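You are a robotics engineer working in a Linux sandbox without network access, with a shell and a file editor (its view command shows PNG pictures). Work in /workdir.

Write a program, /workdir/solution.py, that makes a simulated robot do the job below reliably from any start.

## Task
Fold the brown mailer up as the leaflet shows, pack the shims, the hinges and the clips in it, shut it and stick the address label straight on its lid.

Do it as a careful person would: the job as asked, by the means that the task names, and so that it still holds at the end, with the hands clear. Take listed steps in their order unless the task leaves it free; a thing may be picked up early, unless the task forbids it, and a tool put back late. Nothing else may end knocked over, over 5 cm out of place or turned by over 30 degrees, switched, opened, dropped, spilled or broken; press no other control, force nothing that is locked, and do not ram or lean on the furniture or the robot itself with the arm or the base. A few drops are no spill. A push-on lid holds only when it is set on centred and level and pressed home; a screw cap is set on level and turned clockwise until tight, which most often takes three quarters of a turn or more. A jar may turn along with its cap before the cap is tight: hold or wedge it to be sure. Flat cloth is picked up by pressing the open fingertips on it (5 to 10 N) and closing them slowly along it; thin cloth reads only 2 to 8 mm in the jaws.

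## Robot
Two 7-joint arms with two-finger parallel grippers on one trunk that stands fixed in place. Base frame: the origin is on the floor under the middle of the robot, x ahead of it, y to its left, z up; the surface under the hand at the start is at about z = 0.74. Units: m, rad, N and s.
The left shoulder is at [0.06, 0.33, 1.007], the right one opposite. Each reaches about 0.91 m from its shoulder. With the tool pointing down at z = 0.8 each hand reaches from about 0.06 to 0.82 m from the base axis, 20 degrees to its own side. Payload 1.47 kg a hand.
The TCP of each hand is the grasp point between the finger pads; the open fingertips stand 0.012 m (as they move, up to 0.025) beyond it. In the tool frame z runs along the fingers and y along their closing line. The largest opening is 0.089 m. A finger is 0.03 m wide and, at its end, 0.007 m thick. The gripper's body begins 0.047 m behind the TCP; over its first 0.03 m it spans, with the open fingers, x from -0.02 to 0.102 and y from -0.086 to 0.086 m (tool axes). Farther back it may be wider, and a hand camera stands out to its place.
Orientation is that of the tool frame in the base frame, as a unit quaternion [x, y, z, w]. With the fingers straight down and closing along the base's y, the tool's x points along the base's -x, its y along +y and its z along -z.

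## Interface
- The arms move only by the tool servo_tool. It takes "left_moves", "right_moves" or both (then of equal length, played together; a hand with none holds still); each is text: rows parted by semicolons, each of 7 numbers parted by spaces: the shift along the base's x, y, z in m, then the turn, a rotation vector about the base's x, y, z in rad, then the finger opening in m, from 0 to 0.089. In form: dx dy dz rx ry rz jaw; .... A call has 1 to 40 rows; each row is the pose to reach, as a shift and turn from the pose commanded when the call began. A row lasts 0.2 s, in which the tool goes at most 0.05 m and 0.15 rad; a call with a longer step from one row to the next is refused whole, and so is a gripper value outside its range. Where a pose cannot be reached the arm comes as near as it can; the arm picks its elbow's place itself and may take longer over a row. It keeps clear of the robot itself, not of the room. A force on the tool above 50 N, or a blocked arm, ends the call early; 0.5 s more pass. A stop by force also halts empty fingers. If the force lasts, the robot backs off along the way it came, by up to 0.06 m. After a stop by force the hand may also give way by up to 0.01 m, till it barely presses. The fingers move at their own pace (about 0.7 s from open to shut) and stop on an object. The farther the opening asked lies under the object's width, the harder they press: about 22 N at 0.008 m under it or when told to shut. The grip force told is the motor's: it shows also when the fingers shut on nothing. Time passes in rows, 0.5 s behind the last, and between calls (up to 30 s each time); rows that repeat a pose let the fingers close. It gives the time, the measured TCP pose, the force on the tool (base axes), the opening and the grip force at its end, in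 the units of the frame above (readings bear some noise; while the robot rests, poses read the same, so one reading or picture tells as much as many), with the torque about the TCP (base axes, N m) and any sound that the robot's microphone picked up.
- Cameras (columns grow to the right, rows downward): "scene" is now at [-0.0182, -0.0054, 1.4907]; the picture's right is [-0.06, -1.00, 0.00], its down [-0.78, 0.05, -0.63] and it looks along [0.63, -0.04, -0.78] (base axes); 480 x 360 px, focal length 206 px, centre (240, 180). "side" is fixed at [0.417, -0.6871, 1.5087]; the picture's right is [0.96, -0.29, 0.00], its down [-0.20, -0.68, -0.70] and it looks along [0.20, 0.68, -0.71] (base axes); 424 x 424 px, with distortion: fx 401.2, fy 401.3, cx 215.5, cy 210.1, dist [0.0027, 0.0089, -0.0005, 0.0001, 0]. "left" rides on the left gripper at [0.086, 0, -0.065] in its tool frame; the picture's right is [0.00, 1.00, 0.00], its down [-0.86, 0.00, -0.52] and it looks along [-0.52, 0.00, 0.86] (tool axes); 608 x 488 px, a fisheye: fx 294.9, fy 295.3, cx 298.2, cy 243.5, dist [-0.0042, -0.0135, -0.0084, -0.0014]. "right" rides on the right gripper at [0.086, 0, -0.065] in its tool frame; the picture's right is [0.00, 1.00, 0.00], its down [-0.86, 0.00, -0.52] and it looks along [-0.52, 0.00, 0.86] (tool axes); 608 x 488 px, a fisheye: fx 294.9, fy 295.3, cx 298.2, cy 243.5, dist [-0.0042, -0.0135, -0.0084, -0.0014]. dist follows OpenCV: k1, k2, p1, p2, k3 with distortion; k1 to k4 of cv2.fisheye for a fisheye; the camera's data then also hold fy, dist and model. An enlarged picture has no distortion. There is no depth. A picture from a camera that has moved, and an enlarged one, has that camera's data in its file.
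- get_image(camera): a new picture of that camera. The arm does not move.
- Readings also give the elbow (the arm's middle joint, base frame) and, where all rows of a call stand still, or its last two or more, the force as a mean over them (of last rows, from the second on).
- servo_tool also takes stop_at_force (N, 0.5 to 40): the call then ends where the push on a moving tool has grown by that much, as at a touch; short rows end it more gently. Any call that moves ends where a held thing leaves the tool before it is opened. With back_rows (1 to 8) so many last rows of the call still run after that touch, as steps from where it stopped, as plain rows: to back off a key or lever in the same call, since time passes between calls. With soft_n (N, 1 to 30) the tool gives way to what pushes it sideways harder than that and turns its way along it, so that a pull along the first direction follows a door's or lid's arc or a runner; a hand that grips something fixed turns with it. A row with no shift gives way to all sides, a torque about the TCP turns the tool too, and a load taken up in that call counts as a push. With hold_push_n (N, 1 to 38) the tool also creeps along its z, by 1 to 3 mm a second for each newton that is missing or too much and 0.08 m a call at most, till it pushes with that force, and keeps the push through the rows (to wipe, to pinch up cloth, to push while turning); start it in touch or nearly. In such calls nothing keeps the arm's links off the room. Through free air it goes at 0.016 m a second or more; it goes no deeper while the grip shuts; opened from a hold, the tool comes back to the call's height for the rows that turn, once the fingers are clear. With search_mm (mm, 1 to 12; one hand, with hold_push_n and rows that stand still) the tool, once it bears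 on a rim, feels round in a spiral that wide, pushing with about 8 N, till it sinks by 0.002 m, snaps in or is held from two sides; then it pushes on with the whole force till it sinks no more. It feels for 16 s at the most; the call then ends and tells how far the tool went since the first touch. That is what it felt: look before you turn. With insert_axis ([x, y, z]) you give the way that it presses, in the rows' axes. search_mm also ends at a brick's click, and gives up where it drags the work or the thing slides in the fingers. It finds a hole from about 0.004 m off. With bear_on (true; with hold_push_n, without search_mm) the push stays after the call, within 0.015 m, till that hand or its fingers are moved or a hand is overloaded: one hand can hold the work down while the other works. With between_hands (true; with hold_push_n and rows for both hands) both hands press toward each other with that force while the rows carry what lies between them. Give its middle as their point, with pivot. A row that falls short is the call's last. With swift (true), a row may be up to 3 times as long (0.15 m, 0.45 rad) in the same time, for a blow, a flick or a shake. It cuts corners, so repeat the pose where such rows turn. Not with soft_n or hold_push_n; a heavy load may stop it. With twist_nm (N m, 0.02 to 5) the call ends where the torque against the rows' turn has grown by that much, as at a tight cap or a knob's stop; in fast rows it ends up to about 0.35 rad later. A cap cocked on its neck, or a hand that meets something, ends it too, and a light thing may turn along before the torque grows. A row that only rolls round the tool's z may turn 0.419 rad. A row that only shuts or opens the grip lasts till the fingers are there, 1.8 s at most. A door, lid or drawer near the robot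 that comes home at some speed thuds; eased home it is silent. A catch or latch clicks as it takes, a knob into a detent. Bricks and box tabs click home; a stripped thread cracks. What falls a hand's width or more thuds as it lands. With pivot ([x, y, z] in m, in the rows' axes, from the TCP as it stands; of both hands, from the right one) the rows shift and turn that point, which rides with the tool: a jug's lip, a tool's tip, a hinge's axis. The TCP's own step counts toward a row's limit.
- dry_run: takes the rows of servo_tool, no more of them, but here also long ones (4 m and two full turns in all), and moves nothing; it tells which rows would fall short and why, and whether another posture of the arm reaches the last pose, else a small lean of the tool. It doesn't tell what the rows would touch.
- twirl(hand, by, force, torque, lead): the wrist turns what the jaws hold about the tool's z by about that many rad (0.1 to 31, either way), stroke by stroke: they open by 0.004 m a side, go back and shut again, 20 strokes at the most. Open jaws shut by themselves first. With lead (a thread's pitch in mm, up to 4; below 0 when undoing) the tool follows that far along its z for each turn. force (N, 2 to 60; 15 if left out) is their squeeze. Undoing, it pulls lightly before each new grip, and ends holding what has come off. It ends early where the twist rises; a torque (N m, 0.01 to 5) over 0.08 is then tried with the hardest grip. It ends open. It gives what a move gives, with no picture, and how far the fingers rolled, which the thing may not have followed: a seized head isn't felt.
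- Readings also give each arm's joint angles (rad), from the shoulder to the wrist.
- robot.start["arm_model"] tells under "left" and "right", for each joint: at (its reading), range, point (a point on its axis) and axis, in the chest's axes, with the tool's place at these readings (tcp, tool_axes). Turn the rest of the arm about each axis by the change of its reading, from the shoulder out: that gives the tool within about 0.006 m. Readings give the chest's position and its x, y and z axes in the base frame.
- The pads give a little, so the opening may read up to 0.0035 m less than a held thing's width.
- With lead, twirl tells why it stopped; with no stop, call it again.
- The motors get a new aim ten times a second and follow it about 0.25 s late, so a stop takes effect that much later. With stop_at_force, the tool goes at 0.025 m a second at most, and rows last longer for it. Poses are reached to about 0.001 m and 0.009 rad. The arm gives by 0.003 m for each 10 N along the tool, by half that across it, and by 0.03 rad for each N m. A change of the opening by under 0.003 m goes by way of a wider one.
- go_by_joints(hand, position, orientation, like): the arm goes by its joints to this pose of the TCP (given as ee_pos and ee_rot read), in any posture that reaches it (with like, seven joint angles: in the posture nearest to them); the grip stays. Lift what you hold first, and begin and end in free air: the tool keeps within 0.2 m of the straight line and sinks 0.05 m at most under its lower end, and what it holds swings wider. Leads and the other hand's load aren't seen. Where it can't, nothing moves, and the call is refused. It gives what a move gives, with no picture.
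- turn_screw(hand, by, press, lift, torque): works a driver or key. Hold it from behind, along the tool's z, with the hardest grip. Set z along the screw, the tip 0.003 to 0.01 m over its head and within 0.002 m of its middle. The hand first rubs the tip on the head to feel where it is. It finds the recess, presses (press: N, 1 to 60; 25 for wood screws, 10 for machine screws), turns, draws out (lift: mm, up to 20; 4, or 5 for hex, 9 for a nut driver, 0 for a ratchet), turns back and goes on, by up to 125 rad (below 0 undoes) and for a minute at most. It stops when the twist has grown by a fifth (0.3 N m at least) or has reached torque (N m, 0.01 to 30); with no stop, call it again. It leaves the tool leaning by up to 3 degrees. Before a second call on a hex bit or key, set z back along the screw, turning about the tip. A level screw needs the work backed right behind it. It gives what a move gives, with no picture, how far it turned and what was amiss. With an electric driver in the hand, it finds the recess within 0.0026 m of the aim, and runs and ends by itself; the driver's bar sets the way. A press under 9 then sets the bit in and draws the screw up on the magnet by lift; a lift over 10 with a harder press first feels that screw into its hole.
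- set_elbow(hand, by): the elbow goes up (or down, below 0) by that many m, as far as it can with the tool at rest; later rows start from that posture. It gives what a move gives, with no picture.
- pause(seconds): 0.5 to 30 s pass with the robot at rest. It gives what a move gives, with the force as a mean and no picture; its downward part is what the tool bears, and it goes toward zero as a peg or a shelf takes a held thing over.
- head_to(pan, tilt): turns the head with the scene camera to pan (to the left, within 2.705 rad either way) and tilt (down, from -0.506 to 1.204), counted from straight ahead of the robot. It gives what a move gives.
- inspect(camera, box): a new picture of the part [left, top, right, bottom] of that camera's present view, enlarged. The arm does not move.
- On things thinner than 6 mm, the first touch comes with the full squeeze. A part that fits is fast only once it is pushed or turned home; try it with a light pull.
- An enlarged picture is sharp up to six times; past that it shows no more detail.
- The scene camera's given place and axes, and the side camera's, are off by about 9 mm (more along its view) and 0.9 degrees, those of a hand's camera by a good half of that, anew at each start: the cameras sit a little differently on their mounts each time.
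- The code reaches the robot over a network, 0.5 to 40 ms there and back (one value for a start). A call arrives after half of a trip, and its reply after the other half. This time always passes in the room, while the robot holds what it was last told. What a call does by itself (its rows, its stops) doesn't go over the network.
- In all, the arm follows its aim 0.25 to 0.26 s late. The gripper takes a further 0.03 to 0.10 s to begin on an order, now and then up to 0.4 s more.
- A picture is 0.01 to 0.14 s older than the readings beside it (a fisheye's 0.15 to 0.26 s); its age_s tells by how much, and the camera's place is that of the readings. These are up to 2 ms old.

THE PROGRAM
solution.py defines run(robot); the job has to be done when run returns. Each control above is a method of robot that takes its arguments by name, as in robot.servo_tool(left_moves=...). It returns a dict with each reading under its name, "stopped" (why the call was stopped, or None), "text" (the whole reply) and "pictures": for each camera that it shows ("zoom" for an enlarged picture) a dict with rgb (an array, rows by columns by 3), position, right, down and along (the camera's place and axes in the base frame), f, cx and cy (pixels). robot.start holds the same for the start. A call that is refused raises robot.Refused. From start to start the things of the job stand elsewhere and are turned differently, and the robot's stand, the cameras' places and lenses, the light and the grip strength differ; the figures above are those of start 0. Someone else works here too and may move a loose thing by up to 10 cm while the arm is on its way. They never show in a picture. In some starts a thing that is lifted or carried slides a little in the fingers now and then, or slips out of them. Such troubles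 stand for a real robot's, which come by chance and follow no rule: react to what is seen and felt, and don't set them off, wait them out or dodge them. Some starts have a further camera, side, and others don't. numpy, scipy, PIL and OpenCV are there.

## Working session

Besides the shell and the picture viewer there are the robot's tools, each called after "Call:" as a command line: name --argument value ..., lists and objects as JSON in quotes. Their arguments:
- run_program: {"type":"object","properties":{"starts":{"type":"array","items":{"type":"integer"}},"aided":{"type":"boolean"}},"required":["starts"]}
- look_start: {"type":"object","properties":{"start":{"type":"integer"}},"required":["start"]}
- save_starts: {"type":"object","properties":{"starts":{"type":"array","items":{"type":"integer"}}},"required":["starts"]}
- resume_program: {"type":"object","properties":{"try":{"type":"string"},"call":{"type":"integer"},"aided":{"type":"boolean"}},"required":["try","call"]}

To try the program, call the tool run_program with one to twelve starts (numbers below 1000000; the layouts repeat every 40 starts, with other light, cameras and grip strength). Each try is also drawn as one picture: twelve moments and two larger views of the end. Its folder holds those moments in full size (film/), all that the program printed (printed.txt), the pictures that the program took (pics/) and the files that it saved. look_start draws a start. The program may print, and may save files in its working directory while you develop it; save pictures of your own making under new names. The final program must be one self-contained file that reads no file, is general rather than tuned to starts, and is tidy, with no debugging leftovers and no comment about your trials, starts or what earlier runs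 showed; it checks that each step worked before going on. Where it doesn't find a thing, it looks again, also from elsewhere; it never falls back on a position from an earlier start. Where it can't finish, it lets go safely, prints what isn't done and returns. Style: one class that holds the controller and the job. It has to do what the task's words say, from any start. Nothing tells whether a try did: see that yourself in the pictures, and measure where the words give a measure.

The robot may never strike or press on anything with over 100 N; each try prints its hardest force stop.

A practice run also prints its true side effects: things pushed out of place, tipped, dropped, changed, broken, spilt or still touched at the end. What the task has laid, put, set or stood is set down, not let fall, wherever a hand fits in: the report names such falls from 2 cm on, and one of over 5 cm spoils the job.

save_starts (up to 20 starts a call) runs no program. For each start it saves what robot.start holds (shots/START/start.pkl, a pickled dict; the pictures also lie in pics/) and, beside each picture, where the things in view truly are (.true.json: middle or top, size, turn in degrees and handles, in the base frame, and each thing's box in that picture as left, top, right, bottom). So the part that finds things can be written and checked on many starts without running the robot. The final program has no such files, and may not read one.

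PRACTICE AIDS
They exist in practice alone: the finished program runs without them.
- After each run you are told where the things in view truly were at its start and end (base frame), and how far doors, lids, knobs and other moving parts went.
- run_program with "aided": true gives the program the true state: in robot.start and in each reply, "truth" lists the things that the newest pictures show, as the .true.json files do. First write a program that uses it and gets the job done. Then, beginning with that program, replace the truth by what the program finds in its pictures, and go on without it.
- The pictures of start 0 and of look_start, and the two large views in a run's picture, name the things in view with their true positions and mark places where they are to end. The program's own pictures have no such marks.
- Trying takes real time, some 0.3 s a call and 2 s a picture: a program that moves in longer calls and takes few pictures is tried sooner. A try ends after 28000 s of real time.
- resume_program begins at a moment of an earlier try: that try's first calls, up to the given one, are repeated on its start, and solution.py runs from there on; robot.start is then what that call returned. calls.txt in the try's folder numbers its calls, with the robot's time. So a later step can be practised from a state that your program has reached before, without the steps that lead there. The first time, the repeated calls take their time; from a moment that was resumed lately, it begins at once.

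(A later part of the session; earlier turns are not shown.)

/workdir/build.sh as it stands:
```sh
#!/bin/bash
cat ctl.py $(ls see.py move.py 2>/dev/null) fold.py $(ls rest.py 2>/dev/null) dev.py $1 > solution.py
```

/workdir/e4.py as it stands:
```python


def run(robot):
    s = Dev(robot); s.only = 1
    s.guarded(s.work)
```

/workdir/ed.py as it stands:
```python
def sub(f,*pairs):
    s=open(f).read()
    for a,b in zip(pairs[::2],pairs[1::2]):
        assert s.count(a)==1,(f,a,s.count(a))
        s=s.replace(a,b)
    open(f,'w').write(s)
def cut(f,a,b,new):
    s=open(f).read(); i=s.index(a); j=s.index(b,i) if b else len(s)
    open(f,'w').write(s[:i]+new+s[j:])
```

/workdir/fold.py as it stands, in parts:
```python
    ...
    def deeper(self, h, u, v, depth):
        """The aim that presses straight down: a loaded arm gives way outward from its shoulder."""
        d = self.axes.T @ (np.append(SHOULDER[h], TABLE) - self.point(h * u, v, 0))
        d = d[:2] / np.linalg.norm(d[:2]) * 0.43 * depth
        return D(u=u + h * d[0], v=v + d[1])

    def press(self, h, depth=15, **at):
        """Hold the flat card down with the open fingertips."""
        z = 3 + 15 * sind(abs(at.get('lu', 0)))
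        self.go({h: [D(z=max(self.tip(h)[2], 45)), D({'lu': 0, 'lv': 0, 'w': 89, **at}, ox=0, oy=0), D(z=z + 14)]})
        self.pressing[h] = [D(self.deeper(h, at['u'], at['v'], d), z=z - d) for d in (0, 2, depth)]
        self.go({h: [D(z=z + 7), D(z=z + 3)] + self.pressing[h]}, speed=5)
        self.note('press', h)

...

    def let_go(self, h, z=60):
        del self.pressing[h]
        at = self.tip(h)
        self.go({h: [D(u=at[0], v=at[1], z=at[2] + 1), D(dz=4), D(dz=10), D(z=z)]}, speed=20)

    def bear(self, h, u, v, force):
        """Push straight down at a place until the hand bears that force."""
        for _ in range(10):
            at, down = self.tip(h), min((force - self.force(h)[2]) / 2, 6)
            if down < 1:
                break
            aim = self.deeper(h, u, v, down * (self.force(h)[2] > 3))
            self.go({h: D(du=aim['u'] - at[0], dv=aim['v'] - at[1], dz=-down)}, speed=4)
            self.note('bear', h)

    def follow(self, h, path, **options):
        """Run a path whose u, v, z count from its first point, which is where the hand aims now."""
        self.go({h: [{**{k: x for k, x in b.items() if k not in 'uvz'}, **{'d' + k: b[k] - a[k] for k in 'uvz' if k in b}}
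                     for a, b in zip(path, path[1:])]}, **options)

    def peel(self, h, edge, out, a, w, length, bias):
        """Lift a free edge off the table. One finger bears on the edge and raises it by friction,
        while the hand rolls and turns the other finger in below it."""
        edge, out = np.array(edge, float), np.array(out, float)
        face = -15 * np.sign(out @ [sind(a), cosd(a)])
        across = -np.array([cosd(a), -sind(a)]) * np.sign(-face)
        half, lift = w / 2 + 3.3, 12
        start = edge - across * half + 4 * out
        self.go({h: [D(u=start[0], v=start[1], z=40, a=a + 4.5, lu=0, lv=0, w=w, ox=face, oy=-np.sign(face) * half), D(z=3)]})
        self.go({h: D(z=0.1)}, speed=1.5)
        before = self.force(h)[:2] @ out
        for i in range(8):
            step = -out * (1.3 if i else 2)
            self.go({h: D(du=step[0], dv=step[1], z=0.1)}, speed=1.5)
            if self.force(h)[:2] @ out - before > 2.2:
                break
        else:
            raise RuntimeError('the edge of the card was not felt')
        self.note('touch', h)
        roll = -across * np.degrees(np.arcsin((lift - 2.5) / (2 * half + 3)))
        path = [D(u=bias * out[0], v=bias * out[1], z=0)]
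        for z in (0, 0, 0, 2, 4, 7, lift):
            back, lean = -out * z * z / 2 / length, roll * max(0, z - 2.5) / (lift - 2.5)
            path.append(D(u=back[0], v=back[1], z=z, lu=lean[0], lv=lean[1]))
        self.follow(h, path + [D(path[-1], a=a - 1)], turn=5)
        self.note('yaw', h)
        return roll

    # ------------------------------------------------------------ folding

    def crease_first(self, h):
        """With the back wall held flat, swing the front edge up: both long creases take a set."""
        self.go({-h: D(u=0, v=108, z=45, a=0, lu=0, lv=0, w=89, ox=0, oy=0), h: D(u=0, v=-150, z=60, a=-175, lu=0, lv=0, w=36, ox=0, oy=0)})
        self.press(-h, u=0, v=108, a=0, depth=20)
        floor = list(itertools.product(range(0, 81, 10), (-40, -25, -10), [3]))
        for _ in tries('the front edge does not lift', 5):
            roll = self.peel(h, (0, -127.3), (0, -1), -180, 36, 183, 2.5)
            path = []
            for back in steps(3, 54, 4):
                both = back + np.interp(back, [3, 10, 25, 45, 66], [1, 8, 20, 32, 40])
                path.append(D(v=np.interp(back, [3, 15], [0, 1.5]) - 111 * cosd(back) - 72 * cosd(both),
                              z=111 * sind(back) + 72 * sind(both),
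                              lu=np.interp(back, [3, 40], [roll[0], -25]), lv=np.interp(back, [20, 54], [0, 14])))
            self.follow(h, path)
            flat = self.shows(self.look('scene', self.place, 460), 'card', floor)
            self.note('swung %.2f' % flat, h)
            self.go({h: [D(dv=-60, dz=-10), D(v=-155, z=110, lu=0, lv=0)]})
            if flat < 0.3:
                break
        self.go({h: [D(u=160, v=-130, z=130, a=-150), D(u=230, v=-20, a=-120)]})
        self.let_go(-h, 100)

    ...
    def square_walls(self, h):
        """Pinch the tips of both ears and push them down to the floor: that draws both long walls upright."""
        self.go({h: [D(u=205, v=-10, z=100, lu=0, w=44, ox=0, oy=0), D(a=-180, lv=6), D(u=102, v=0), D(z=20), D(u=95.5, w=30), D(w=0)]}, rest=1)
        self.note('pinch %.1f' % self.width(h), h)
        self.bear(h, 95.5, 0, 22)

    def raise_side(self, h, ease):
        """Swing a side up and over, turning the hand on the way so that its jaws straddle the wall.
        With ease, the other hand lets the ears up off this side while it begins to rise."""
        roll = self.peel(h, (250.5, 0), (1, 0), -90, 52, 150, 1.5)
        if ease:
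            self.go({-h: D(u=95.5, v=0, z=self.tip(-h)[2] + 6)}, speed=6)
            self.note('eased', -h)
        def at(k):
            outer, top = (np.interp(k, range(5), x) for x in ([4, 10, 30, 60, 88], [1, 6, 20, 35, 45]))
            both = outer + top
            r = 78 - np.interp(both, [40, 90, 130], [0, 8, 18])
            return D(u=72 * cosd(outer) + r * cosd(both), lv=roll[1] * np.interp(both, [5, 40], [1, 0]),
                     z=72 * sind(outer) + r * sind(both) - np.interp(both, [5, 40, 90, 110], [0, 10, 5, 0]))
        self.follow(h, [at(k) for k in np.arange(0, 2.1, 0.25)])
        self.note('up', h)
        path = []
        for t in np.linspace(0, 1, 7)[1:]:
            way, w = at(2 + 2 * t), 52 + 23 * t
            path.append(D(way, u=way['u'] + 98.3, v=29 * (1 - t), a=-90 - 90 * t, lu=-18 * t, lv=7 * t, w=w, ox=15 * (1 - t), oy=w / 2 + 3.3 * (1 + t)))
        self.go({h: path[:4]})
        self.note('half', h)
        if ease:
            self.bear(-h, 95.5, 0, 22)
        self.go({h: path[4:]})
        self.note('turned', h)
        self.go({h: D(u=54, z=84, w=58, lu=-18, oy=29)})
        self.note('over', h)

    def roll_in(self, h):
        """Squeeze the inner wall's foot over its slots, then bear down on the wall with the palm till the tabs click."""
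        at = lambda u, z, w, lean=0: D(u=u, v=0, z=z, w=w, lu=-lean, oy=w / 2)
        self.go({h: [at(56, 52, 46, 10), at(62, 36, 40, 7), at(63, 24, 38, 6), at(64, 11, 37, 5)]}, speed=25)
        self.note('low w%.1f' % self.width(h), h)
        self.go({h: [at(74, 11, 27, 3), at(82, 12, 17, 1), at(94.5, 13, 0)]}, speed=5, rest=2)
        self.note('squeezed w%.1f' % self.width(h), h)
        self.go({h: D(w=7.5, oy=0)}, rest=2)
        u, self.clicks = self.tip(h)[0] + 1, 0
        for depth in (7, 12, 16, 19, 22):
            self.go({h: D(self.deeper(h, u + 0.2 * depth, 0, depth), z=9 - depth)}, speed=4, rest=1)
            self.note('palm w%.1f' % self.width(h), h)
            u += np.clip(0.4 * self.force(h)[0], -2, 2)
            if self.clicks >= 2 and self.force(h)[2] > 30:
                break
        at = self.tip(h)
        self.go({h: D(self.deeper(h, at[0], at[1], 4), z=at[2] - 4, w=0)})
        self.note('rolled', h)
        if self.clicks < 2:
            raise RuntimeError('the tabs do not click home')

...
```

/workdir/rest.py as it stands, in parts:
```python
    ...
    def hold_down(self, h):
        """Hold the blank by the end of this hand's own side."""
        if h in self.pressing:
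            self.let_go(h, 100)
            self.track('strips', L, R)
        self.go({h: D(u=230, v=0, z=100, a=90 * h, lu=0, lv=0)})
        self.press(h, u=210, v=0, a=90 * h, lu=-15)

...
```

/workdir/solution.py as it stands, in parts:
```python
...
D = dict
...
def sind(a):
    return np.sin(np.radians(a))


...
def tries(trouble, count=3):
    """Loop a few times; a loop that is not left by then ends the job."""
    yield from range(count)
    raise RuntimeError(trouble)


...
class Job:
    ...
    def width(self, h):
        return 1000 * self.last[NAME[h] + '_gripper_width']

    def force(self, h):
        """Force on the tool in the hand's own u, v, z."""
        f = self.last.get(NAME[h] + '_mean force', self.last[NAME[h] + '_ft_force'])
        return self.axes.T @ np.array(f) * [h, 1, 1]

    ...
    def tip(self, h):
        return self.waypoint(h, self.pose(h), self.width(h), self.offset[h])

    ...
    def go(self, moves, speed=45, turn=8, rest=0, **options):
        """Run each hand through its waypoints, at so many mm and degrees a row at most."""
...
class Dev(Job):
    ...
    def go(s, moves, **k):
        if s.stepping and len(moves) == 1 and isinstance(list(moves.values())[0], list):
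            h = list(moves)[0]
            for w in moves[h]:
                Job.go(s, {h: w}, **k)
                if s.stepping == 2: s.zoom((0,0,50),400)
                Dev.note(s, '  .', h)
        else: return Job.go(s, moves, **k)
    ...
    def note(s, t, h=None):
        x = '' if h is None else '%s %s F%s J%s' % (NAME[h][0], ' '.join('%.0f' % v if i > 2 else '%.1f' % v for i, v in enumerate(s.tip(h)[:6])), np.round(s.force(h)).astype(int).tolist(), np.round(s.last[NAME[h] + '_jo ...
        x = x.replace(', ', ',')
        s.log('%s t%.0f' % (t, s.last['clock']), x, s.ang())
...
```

```bash
cd /workdir; python3 - <<'E'
from ed import *
cut('fold.py','    def press(self','    def let_go','''    def press(self, h, **at):
        """Hold the flat card down with the open fingertips."""
        z = 3 + 15 * sind(abs(at.get('lu', 0)))
        self.go({h: [D(z=max(self.tip(h)[2], 45)), D({'lu': 0, 'lv': 0, 'w': 89, **at}, ox=0, oy=0), D(z=z + 20)]})
        self.pressing[h] = at['u'], at['v']
        self.go({h: [D(z=z + 3), D(z=z), D(self.deeper(h, *self.pressing[h], 6), z=z - 6)]}, speed=5)
        self.press_again(h)

    def press_again(self, h):
        self.bear(h, *self.pressing[h], 28)
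        self.note('press', h)

''')
cut('fold.py','    def bear(self','    def follow','''    def bear(self, h, u, v, force):
        """Push straight down at a place until the hand bears that force."""
        for _ in range(12):
            at, down = self.tip(h), min((force - self.force(h)[2]) / 2.3, 6)
            if down < 1:
                break
            aim = self.deeper(h, u, v, down * (self.force(h)[2] > 3))
            self.go({h: D(du=aim['u'] - at[0], dv=aim['v'] - at[1], dz=-down)}, speed=4)

''')
cut('fold.py','        start = edge - across','    # ------------------------------------------------------------ folding','''        start = edge - across * half + 4 * out
        roll = -across * np.degrees(np.arcsin((lift - 2.5) / (2 * half + 3)))
        path = [D(u=bias * out[0], v=bias * out[1], z=0)]
        for z in (0, 0, 0, 2, 4, 7, lift):
            back, lean = -out * z * z / 2 / length, roll * max(0, z - 2.5) / (lift - 2.5)
            path.append(D(u=back[0], v=back[1], z=z, lu=lean[0], lv=lean[1]))
        for _ in tries('an edge of the card does not lift', 5):
            self.go({h: [D(u=start[0], v=start[1], z=40, a=a + 4.5, lu=0, lv=0, w=w, ox=face, oy=-np.sign(face) * half), D(z=3)]})
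            self.go({h: D(z=0.1)}, speed=1.5)
            for step in (2, *[1.1] * 8):
                self.go({h: D(du=-step * out[0], dv=-step * out[1], z=0.1)}, speed=1.5)
                if self.force(h) @ (*out, -0.55 * (self.force(h)[2] > 0)) > 2.2:
                    break
            self.note('touch', h)
            self.follow(h, path, turn=5, rest=2)
            self.note('lift %.1f' % (self.force(h)[:2] @ out), h)
            if self.force(h)[:2] @ out > 1.2:
                self.go({h: D(da=-5.5)})
                return roll
            self.go({h: D(du=10 * out[0], dv=10 * out[1], dz=5)})

''')
sub('fold.py',"self.press(-h, u=0, v=108, a=0, depth=20)","self.press(-h, u=0, v=108, a=0)",
"        self.bear(h, 95.5, 0, 22)\n","        self.bear(h, 95.5, 0, 22)\n        self.note('square', h)\n",
"            self.bear(-h, 95.5, 0, 22)\n","            self.bear(-h, 95.5, 0, 22)\n            self.note('square', -h)\n",
"self.note('palm w%.1f' % self.width(h), h)","self.note('palm w%.1f c%d' % (self.width(h), self.clicks), h)")
sub('rest.py',"self.press(h, u=210, v=0, a=90 * h, lu=-15)","self.press(h, u=210, v=0, a=90 * h, lu=-15, w=70)")
E
./build.sh e4.py; python3 -c "
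import ast;ast.parse(open('solution.py').read())"
```

```text
(no output)
```

Call:
run_program --starts '[0,12,31,37]' --aided true

```text
start 0: the program ran to its end; ended at 347 s after 237 calls; force stops 1, the hardest at 50 N; side effects: parcel left front ear is still touched; parcel left back ear is still touched; parcel right side is still touched; parcel left side is still touched; parcel right inner is still touched; picture: runs/079_start0/film.png
truly, at the start (base frame, m): brown mailer middle [0.518, -0.03, 0.741], turned -86.0 degrees; shims middle [0.638, 0.327, 0.748], turned 102.0 degrees; brown mailer inside top [0.522, -0.029, 0.743], turned -86.0 degrees; hinges middle [0.754, 0.154, 0.748], turned -61.0 degrees; clips middle [0.505, 0.257, 0.748], turned -161.0 degrees; address label middle [0.646, -0.402, 0.815], turned -117.0 degrees; brown mailer left inner wall middle [0.501, 0.182, 0.741], turned to 0.0 degrees (shut 90.0, open 0.0); brown mailer left wall top middle [0.504, 0.144, 0.741], turned to 0.0 degrees (shut 90.0, open 0.0); brown mailer left outer wall middle [0.507, 0.104, 0.741], turned to -0.0 degrees (shut 90.0, open 0.0); brown mailer left front ear middle [0.419, 0.083, 0.741], turned to -0.0 degrees (shut 90.0, open 0.0); brown mailer right front ear middle [0.437, -0.156, 0.741], turned to -0.0 degrees (shut 90.0, open 0.0); brown mailer left back ear middle [0.598, 0.096, 0.741], turned to 0.0 degrees (shut 90.0, open 0.0); brown mailer right outer wall middle [0.528, -0.164, 0.741], turned to -0.0 degrees (shut 90.0, open 0.0); brown mailer right wall top middle [0.531, -0.203, 0.741], turned to 0.0 degrees (shut 90.0, open 0.0); brown mailer front wall middle [0.427, -0.037, 0.741], turned to 0.0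 degrees (shut 90.0, open 0.0); brown mailer right inner wall middle [0.534, -0.242, 0.741], turned to 0.0 degrees (shut 90.0, open 0.0)
truly, at the end (base frame, m): brown mailer middle [0.5, -0.001, 0.741], turned -89.0 degrees; shims middle [0.654, 0.338, 0.748], turned 135.0 degrees; brown mailer inside top [0.504, 0.0, 0.743], turned -89.0 degrees; hinges middle [0.751, 0.366, 0.748], turned -45.0 degrees; clips middle [0.507, 0.376, 0.748], turned 180.0 degrees; address label middle [0.646, -0.402, 0.815], turned -117.0 degrees; brown mailer left front ear middle [0.469, 0.093, 0.775], turned to 90.8 degrees (shut 90.0, open 0.0); brown mailer right outer wall middle [0.502, -0.105, 0.777], turned to 79.5 degrees (shut 90.0, open 0.0); brown mailer right inner wall middle [0.501, -0.07, 0.815], turned to 22.0 degrees (shut 90.0, open 0.0); brown mailer right front ear middle [0.473, -0.096, 0.775], turned to 91.0 degrees (shut 90.0, open 0.0); brown mailer right wall top middle [0.502, -0.109, 0.814], turned to 78.6 degrees (shut 90.0, open 0.0); brown mailer left back ear middle [0.528, 0.095, 0.775], turned to 91.1 degrees (shut 90.0, open 0.0); brown mailer right back ear middle [0.532, -0.095, 0.775], turned to 89.0 degrees (shut 90.0, open 0.0); brown mailer left outer wall middle [0.498, 0.134, 0.742], turned to 0.2 degrees (shut 90.0, open 0.0); brown mailer left wall top middle [0.497, 0.173, 0.742], turned to -0.4 degrees (shut 90.0, open 0.0); brown mailer front wall middle [0.446, -0.002, 0.777], turned to 92.4 degrees (shut 90.0, open 0.0)
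truly, parts that move: brown mailer left inner wall turns from 90 (shut) to 0 (open) degrees: 0 at the start, 0 to 0.5 on the way, 0.4 at the end; brown mailer left wall top turns from 90 (shut) to 0 (open) degrees: 0 at the start, -0.4 to 0.1 on the way, -0.4 at the end; brown mailer left outer wall turns from 90 (shut) to 0 (open) degrees: -0 at the start, -0 to 2.4 on the way, 0.2 at the end; brown mailer left front ear turns from 90 (shut) to 0 (open) degrees: -0 at the start, -16.3 to 170.8 on the way, 90.8 at the end; brown mailer right front ear turns from 90 (shut) to 0 (open) degrees: -0 at the start, -35.3 to 172 on the way, 91 at the end; brown mailer left back ear turns from 90 (shut) to 0 (open) degrees: 0 at the start, -16.6 to 163.3 on the way, 91.1 at the end; brown mailer right outer wall turns from 90 (shut) to 0 (open) degrees: -0 at the start, -0.2 to 85 on the way, 79.5 at the end; brown mailer right wall top turns from 90 (shut) to 0 (open) degrees: 0 at the start, -0.5 to 78.6 on the way, 78.6 at the end
FAIL ['fold', 'pack', 'shut', 'label'] a move was cut short: stopped in row 5 (right hand): the force on the tool passed its limit at 50 N

start 12: the program ran to its end; ended at 614 s after 397 calls; force stops 0; side effects: none; picture: runs/079_start12/film.png
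truly, at the start (base frame, m): brown mailer middle [0.557, -0.055, 0.741], turned -177.0 degrees; shims middle [0.524, 0.346, 0.748], turned -174.0 degrees; brown mailer inside top [0.557, -0.059, 0.743], turned -177.0 degrees; hinges middle [0.6, 0.251, 0.748], turned 27.0 degrees; clips middle [0.443, 0.169, 0.748], turned -5.0 degrees; address label middle [0.374, -0.389, 0.815], turned -89.0 degrees; brown mailer right back ear middle [0.442, -0.152, 0.741], turned to 0.0 degrees (shut 90.0, open 0.0); brown mailer right lid wing middle [0.453, -0.242, 0.741], turned to 0.0 degrees (shut 90.0, open 0.0); brown mailer right outer wall middle [0.422, -0.062, 0.741], turned to -0.0 degrees (shut 90.0, open 0.0); brown mailer right wall top middle [0.383, -0.064, 0.741], turned to -0.0 degrees (shut 90.0, open 0.0); label feeder middle [0.422, -0.388, 0.777], turned -89.0 degrees; brown mailer right inner wall middle [0.344, -0.067, 0.741], turned to -0.0 degrees (shut 90.0, open 0.0); brown mailer back wall middle [0.561, -0.147, 0.741], turned to -0.0 degrees (shut 90.0, open 0.0); brown mailer lid middle [0.566, -0.236, 0.741], turned to -0.0 degrees (shut 90.0, open 0.0); brown mailer tuck flap middle [0.571, -0.323, 0.741], turned to -0.0 degrees (shut 90.0, open 0.0); brown mailer right front ear middle [0.432, 0.028, 0.741], turned to -0.0 degrees (shut 90.0, open 0.0)
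truly, at the end (base frame, m): brown mailer middle [0.435, 0.024, 0.741], turned -113.0 degrees; shims middle [0.441, 0.023, 0.751], turned 66.0 degrees; brown mailer inside top [0.438, 0.023, 0.743], turned -113.0 degrees; hinges middle [0.606, 0.284, 0.748], turned -65.0 degrees; clips middle [0.439, 0.023, 0.767], turned -114.0 degrees; address label middle [0.374, -0.389, 0.815], turned -89.0 degrees; label feeder middle [0.422, -0.389, 0.777], turned -89.0 degrees; brown mailer right lid wing middle [0.42, -0.065, 0.863], turned to 88.4 degrees (shut 90.0, open 0.0); brown mailer left lid wing middle [0.489, 0.096, 0.863], turned to 88.4 degrees (shut 90.0, open 0.0); brown mailer left wall top middle [0.472, 0.112, 0.813], turned to 91.4 degrees (shut 90.0, open 0.0); brown mailer left front ear middle [0.444, 0.124, 0.776], turned to 89.5 degrees (shut 90.0, open 0.0); brown mailer left outer wall middle [0.473, 0.115, 0.778], turned to 89.6 degrees (shut 90.0, open 0.0); brown mailer left inner wall middle [0.471, 0.108, 0.778], turned to 88.1 degrees (shut 90.0, open 0.0); brown mailer right wall top middle [0.397, -0.063, 0.814], turned to 87.2 degrees (shut 90.0, open 0.0); brown mailer right back ear middle [0.425, -0.075, 0.776], turned to 89.5 degrees (shut 90.0, open 0.0); brown mailer tuck flap middle [0.446, 0.02, 0.934], turned to 59.1 degrees (shut 90.0, open 0.0)
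truly, parts that move: brown mailer right back ear turns from 90 (shut) to 0 (open) degrees: 0 at the start, -14 to 156.6 on the way, 89.5 at the end; brown mailer right lid wing turns from 90 (shut) to 0 (open) degrees: 0 at the start, 0 to 172 on the way, 88.4 at the end; brown mailer right outer wall turns from 90 (shut) to 0 (open) degrees: -0 at the start, -0.1 to 90.3 on the way, 89.6 at the end; brown mailer right wall top turns from 90 (shut) to 0 (open) degrees: -0 at the start, -0.7 to 96.7 on the way, 87.2 at the end; brown mailer right inner wall turns from 90 (shut) to 0 (open) degrees: -0 at the start, -0.4 to 110.5 on the way, 92.2 at the end; brown mailer back wall turns from 90 (shut) to 0 (open) degrees: -0 at the start, -0 to 145.1 on the way, 91 at the end; brown mailer lid turns from 90 (shut) to 0 (open) degrees: -0 at the start, -76.8 to 28.9 on the way, 5.7 at the end; brown mailer tuck flap turns from 90 (shut) to 0 (open) degrees: -0 at the start, -0 to 118.6 on the way, 59.1 at the end
FAIL ['shut', 'label'] I cannot see the mailer

start 31: the program ran to its end; ended at 222 s after 159 calls; force stops 0; side effects: parcel front is still touched; parcel back is still touched; picture: runs/079_start31/film.png
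truly, at the start (base frame, m): brown mailer middle [0.504, 0.055, 0.741], turned -89.0 degrees; shims middle [0.717, 0.381, 0.748], turned 3.0 degrees; brown mailer inside top [0.508, 0.055, 0.743], turned -89.0 degrees; hinges middle [0.722, 0.263, 0.748], turned -23.0 degrees; clips middle [0.521, 0.446, 0.748], turned -92.0 degrees; address label middle [0.675, -0.265, 0.815], turned -98.0 degrees; brown mailer right front ear middle [0.415, -0.066, 0.741], turned to -0.0 degrees (shut 90.0, open 0.0); brown mailer right outer wall middle [0.506, -0.079, 0.741], turned to -0.0 degrees (shut 90.0, open 0.0); brown mailer right wall top middle [0.506, -0.119, 0.741], turned to 0.0 degrees (shut 90.0, open 0.0); brown mailer right inner wall middle [0.507, -0.157, 0.741], turned to 0.0 degrees (shut 90.0, open 0.0); brown mailer right back ear middle [0.596, -0.063, 0.741], turned to 0.0 degrees (shut 90.0, open 0.0); brown mailer front wall middle [0.413, 0.054, 0.741], turned to -0.0 degrees (shut 90.0, open 0.0); brown mailer left front ear middle [0.412, 0.174, 0.741], turned to -0.0 degrees (shut 90.0, open 0.0); brown mailer back wall middle [0.596, 0.056, 0.741], turned to -0.0 degrees (shut 90.0, open 0.0); brown mailer left inner wall middle [0.501, 0.268, 0.741], turned to 0.0 degrees (shut 90.0, open 0.0); brown mailer left wall top middle [0.502, 0.229, 0.741], turned to 0.0 degrees (shut 90.0, open 0.0)
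truly, at the end (base frame, m): brown mailer middle [0.53, 0.092, 0.784], turned -80.0 degrees; shims middle [0.73, 0.409, 0.748], turned 0.0 degrees; brown mailer inside top [0.533, 0.093, 0.782], turned -80.0 degrees; hinges middle [0.722, 0.495, 0.748], turned 0.0 degrees; clips middle [0.522, 0.472, 0.748], turned 0.0 degrees; address label middle [0.675, -0.265, 0.815], turned -98.0 degrees; brown mailer back wall middle [0.601, 0.105, 0.742], turned to 49.3 degrees (shut 90.0, open 0.0); brown mailer front wall middle [0.5, 0.087, 0.861], turned to 50.8 degrees (shut 90.0, open 0.0); brown mailer lid middle [0.689, 0.121, 0.741], turned to 0.2 degrees (shut 90.0, open 0.0); brown mailer right back ear middle [0.62, -0.013, 0.742], turned to 0.1 degrees (shut 90.0, open 0.0); brown mailer left back ear middle [0.578, 0.223, 0.742], turned to 0.2 degrees (shut 90.0, open 0.0); brown mailer left front ear middle [0.479, 0.205, 0.86], turned to -0.4 degrees (shut 90.0, open 0.0); brown mailer right lid wing middle [0.708, 0.009, 0.742], turned to 0.2 degrees (shut 90.0, open 0.0); brown mailer left lid wing middle [0.669, 0.233, 0.742], turned to 0.1 degrees (shut 90.0, open 0.0); brown mailer right front ear middle [0.521, -0.031, 0.86], turned to -0.6 degrees (shut 90.0, open 0.0); brown mailer tuck flap middle [0.774, 0.136, 0.742], turned to -0.0 degrees (shut 90.0, open 0.0)
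truly, parts that move: brown mailer right front ear turns from 90 (shut) to 0 (open) degrees: -0 at the start, -0.6 to 0.1 on the way, -0.6 at the end; brown mailer right outer wall turns from 90 (shut) to 0 (open) degrees: -0 at the start, -0 to -0 on the way, -0 at the end; brown mailer right wall top turns from 90 (shut) to 0 (open) degrees: 0 at the start, 0 to 0.5 on the way, 0.5 at the end; brown mailer right inner wall turns from 90 (shut) to 0 (open) degrees: 0 at the start, 0 to 0 on the way, 0 at the end; brown mailer right back ear turns from 90 (shut) to 0 (open) degrees: 0 at the start, 0 to 0.1 on the way, 0.1 at the end; brown mailer front wall turns from 90 (shut) to 0 (open) degrees: -0 at the start, -0.1 to 50.9 on the way, 50.8 at the end; brown mailer left front ear turns from 90 (shut) to 0 (open) degrees: -0 at the start, -0.4 to -0 on the way, -0.4 at the end; brown mailer back wall turns from 90 (shut) to 0 (open) degrees: -0 at the start, -0 to 49.3 on the way, 49.3 at the end
FAIL ['fold', 'pack', 'shut', 'label'] the arm does not get where it should

start 37: the program ran to its end; ended at 152 s after 107 calls; force stops 0; side effects: none; picture: runs/079_start37/film.png
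truly, at the start (base frame, m): brown mailer middle [0.639, -0.15, 0.741], turned 111.0 degrees; shims middle [0.577, 0.176, 0.748], turned 180.0 degrees; brown mailer inside top [0.635, -0.151, 0.743], turned 111.0 degrees; hinges middle [0.831, 0.102, 0.748], turned 123.0 degrees; clips middle [0.7, 0.248, 0.748], turned -95.0 degrees; address label middle [0.505, -0.478, 0.815], turned -93.0 degrees; brown mailer lid middle [0.469, -0.214, 0.741], turned to -0.0 degrees (shut 90.0, open 0.0); brown mailer tuck flap middle [0.388, -0.244, 0.741], turned to -0.0 degrees (shut 90.0, open 0.0); brown mailer right lid wing middle [0.43, -0.107, 0.741], turned to 0.0 degrees (shut 90.0, open 0.0); brown mailer back wall middle [0.553, -0.182, 0.741], turned to -0.0 degrees (shut 90.0, open 0.0); brown mailer left lid wing middle [0.51, -0.32, 0.741], turned to 0.0 degrees (shut 90.0, open 0.0); brown mailer right back ear middle [0.513, -0.069, 0.741], turned to 0.0 degrees (shut 90.0, open 0.0); brown mailer left back ear middle [0.597, -0.293, 0.741], turned to 0.0 degrees (shut 90.0, open 0.0); brown mailer right outer wall middle [0.592, -0.024, 0.741], turned to -0.0 degrees (shut 90.0, open 0.0); brown mailer right wall top middle [0.578, 0.013, 0.741], turned to 0.0 degrees (shut 90.0, open 0.0); brown mailer left outer wall middle [0.686, -0.276, 0.741], turned to -0.0 degrees (shut 90.0, open 0.0)
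truly, at the end (base frame, m): brown mailer middle [0.582, -0.052, 0.742], turned 178.0 degrees; shims middle [0.573, 0.382, 0.748], turned 180.0 degrees; brown mailer inside top [0.582, -0.056, 0.743], turned 178.0 degrees; hinges middle [0.746, 0.387, 0.748], turned 123.0 degrees; clips middle [0.701, 0.296, 0.748], turned -45.0 degrees; address label middle [0.505, -0.478, 0.815], turned -93.0 degrees; brown mailer left back ear middle [0.699, -0.146, 0.742], turned to 0.1 degrees (shut 90.0, open 0.0); brown mailer right front ear middle [0.466, 0.042, 0.742], turned to 0.0 degrees (shut 90.0, open 0.0); brown mailer right wall top middle [0.409, -0.046, 0.742], turned to -0.1 degrees (shut 90.0, open 0.0); brown mailer left wall top middle [0.756, -0.058, 0.742], turned to 0.1 degrees (shut 90.0, open 0.0); brown mailer right outer wall middle [0.448, -0.047, 0.742], turned to 0.1 degrees (shut 90.0, open 0.0); brown mailer left outer wall middle [0.717, -0.057, 0.741], turned to -0.0 degrees (shut 90.0, open 0.0); brown mailer right inner wall middle [0.37, -0.045, 0.741], turned to -0.1 degrees (shut 90.0, open 0.0); brown mailer left inner wall middle [0.795, -0.059, 0.742], turned to -0.0 degrees (shut 90.0, open 0.0); brown mailer left lid wing middle [0.69, -0.237, 0.742], turned to 0.1 degrees (shut 90.0, open 0.0); brown mailer back wall middle [0.579, -0.144, 0.742], turned to 0.0 degrees (shut 90.0, open 0.0)
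truly, parts that move: brown mailer lid turns from 90 (shut) to 0 (open) degrees: -0 at the start, -0 to -0 on the way, -0 at the end; brown mailer tuck flap turns from 90 (shut) to 0 (open) degrees: -0 at the start, -0 to -0 on the way, -0 at the end; brown mailer right lid wing turns from 90 (shut) to 0 (open) degrees: 0 at the start, 0 to 0 on the way, 0 at the end; brown mailer back wall turns from 90 (shut) to 0 (open) degrees: -0 at the start, -0 to -0 on the way, 0 at the end; brown mailer left lid wing turns from 90 (shut) to 0 (open) degrees: 0 at the start, 0 to 0.1 on the way, 0.1 at the end; brown mailer right back ear turns from 90 (shut) to 0 (open) degrees: 0 at the start, 0 to 0 on the way, 0 at the end; brown mailer left back ear turns from 90 (shut) to 0 (open) degrees: 0 at the start, 0 to 0.1 on the way, 0.1 at the end; brown mailer right outer wall turns from 90 (shut) to 0 (open) degrees: -0 at the start, -0 to 0.1 on the way, 0.1 at the end
FAIL ['fold', 'pack', 'shut', 'label'] the arm does not get where it should
```

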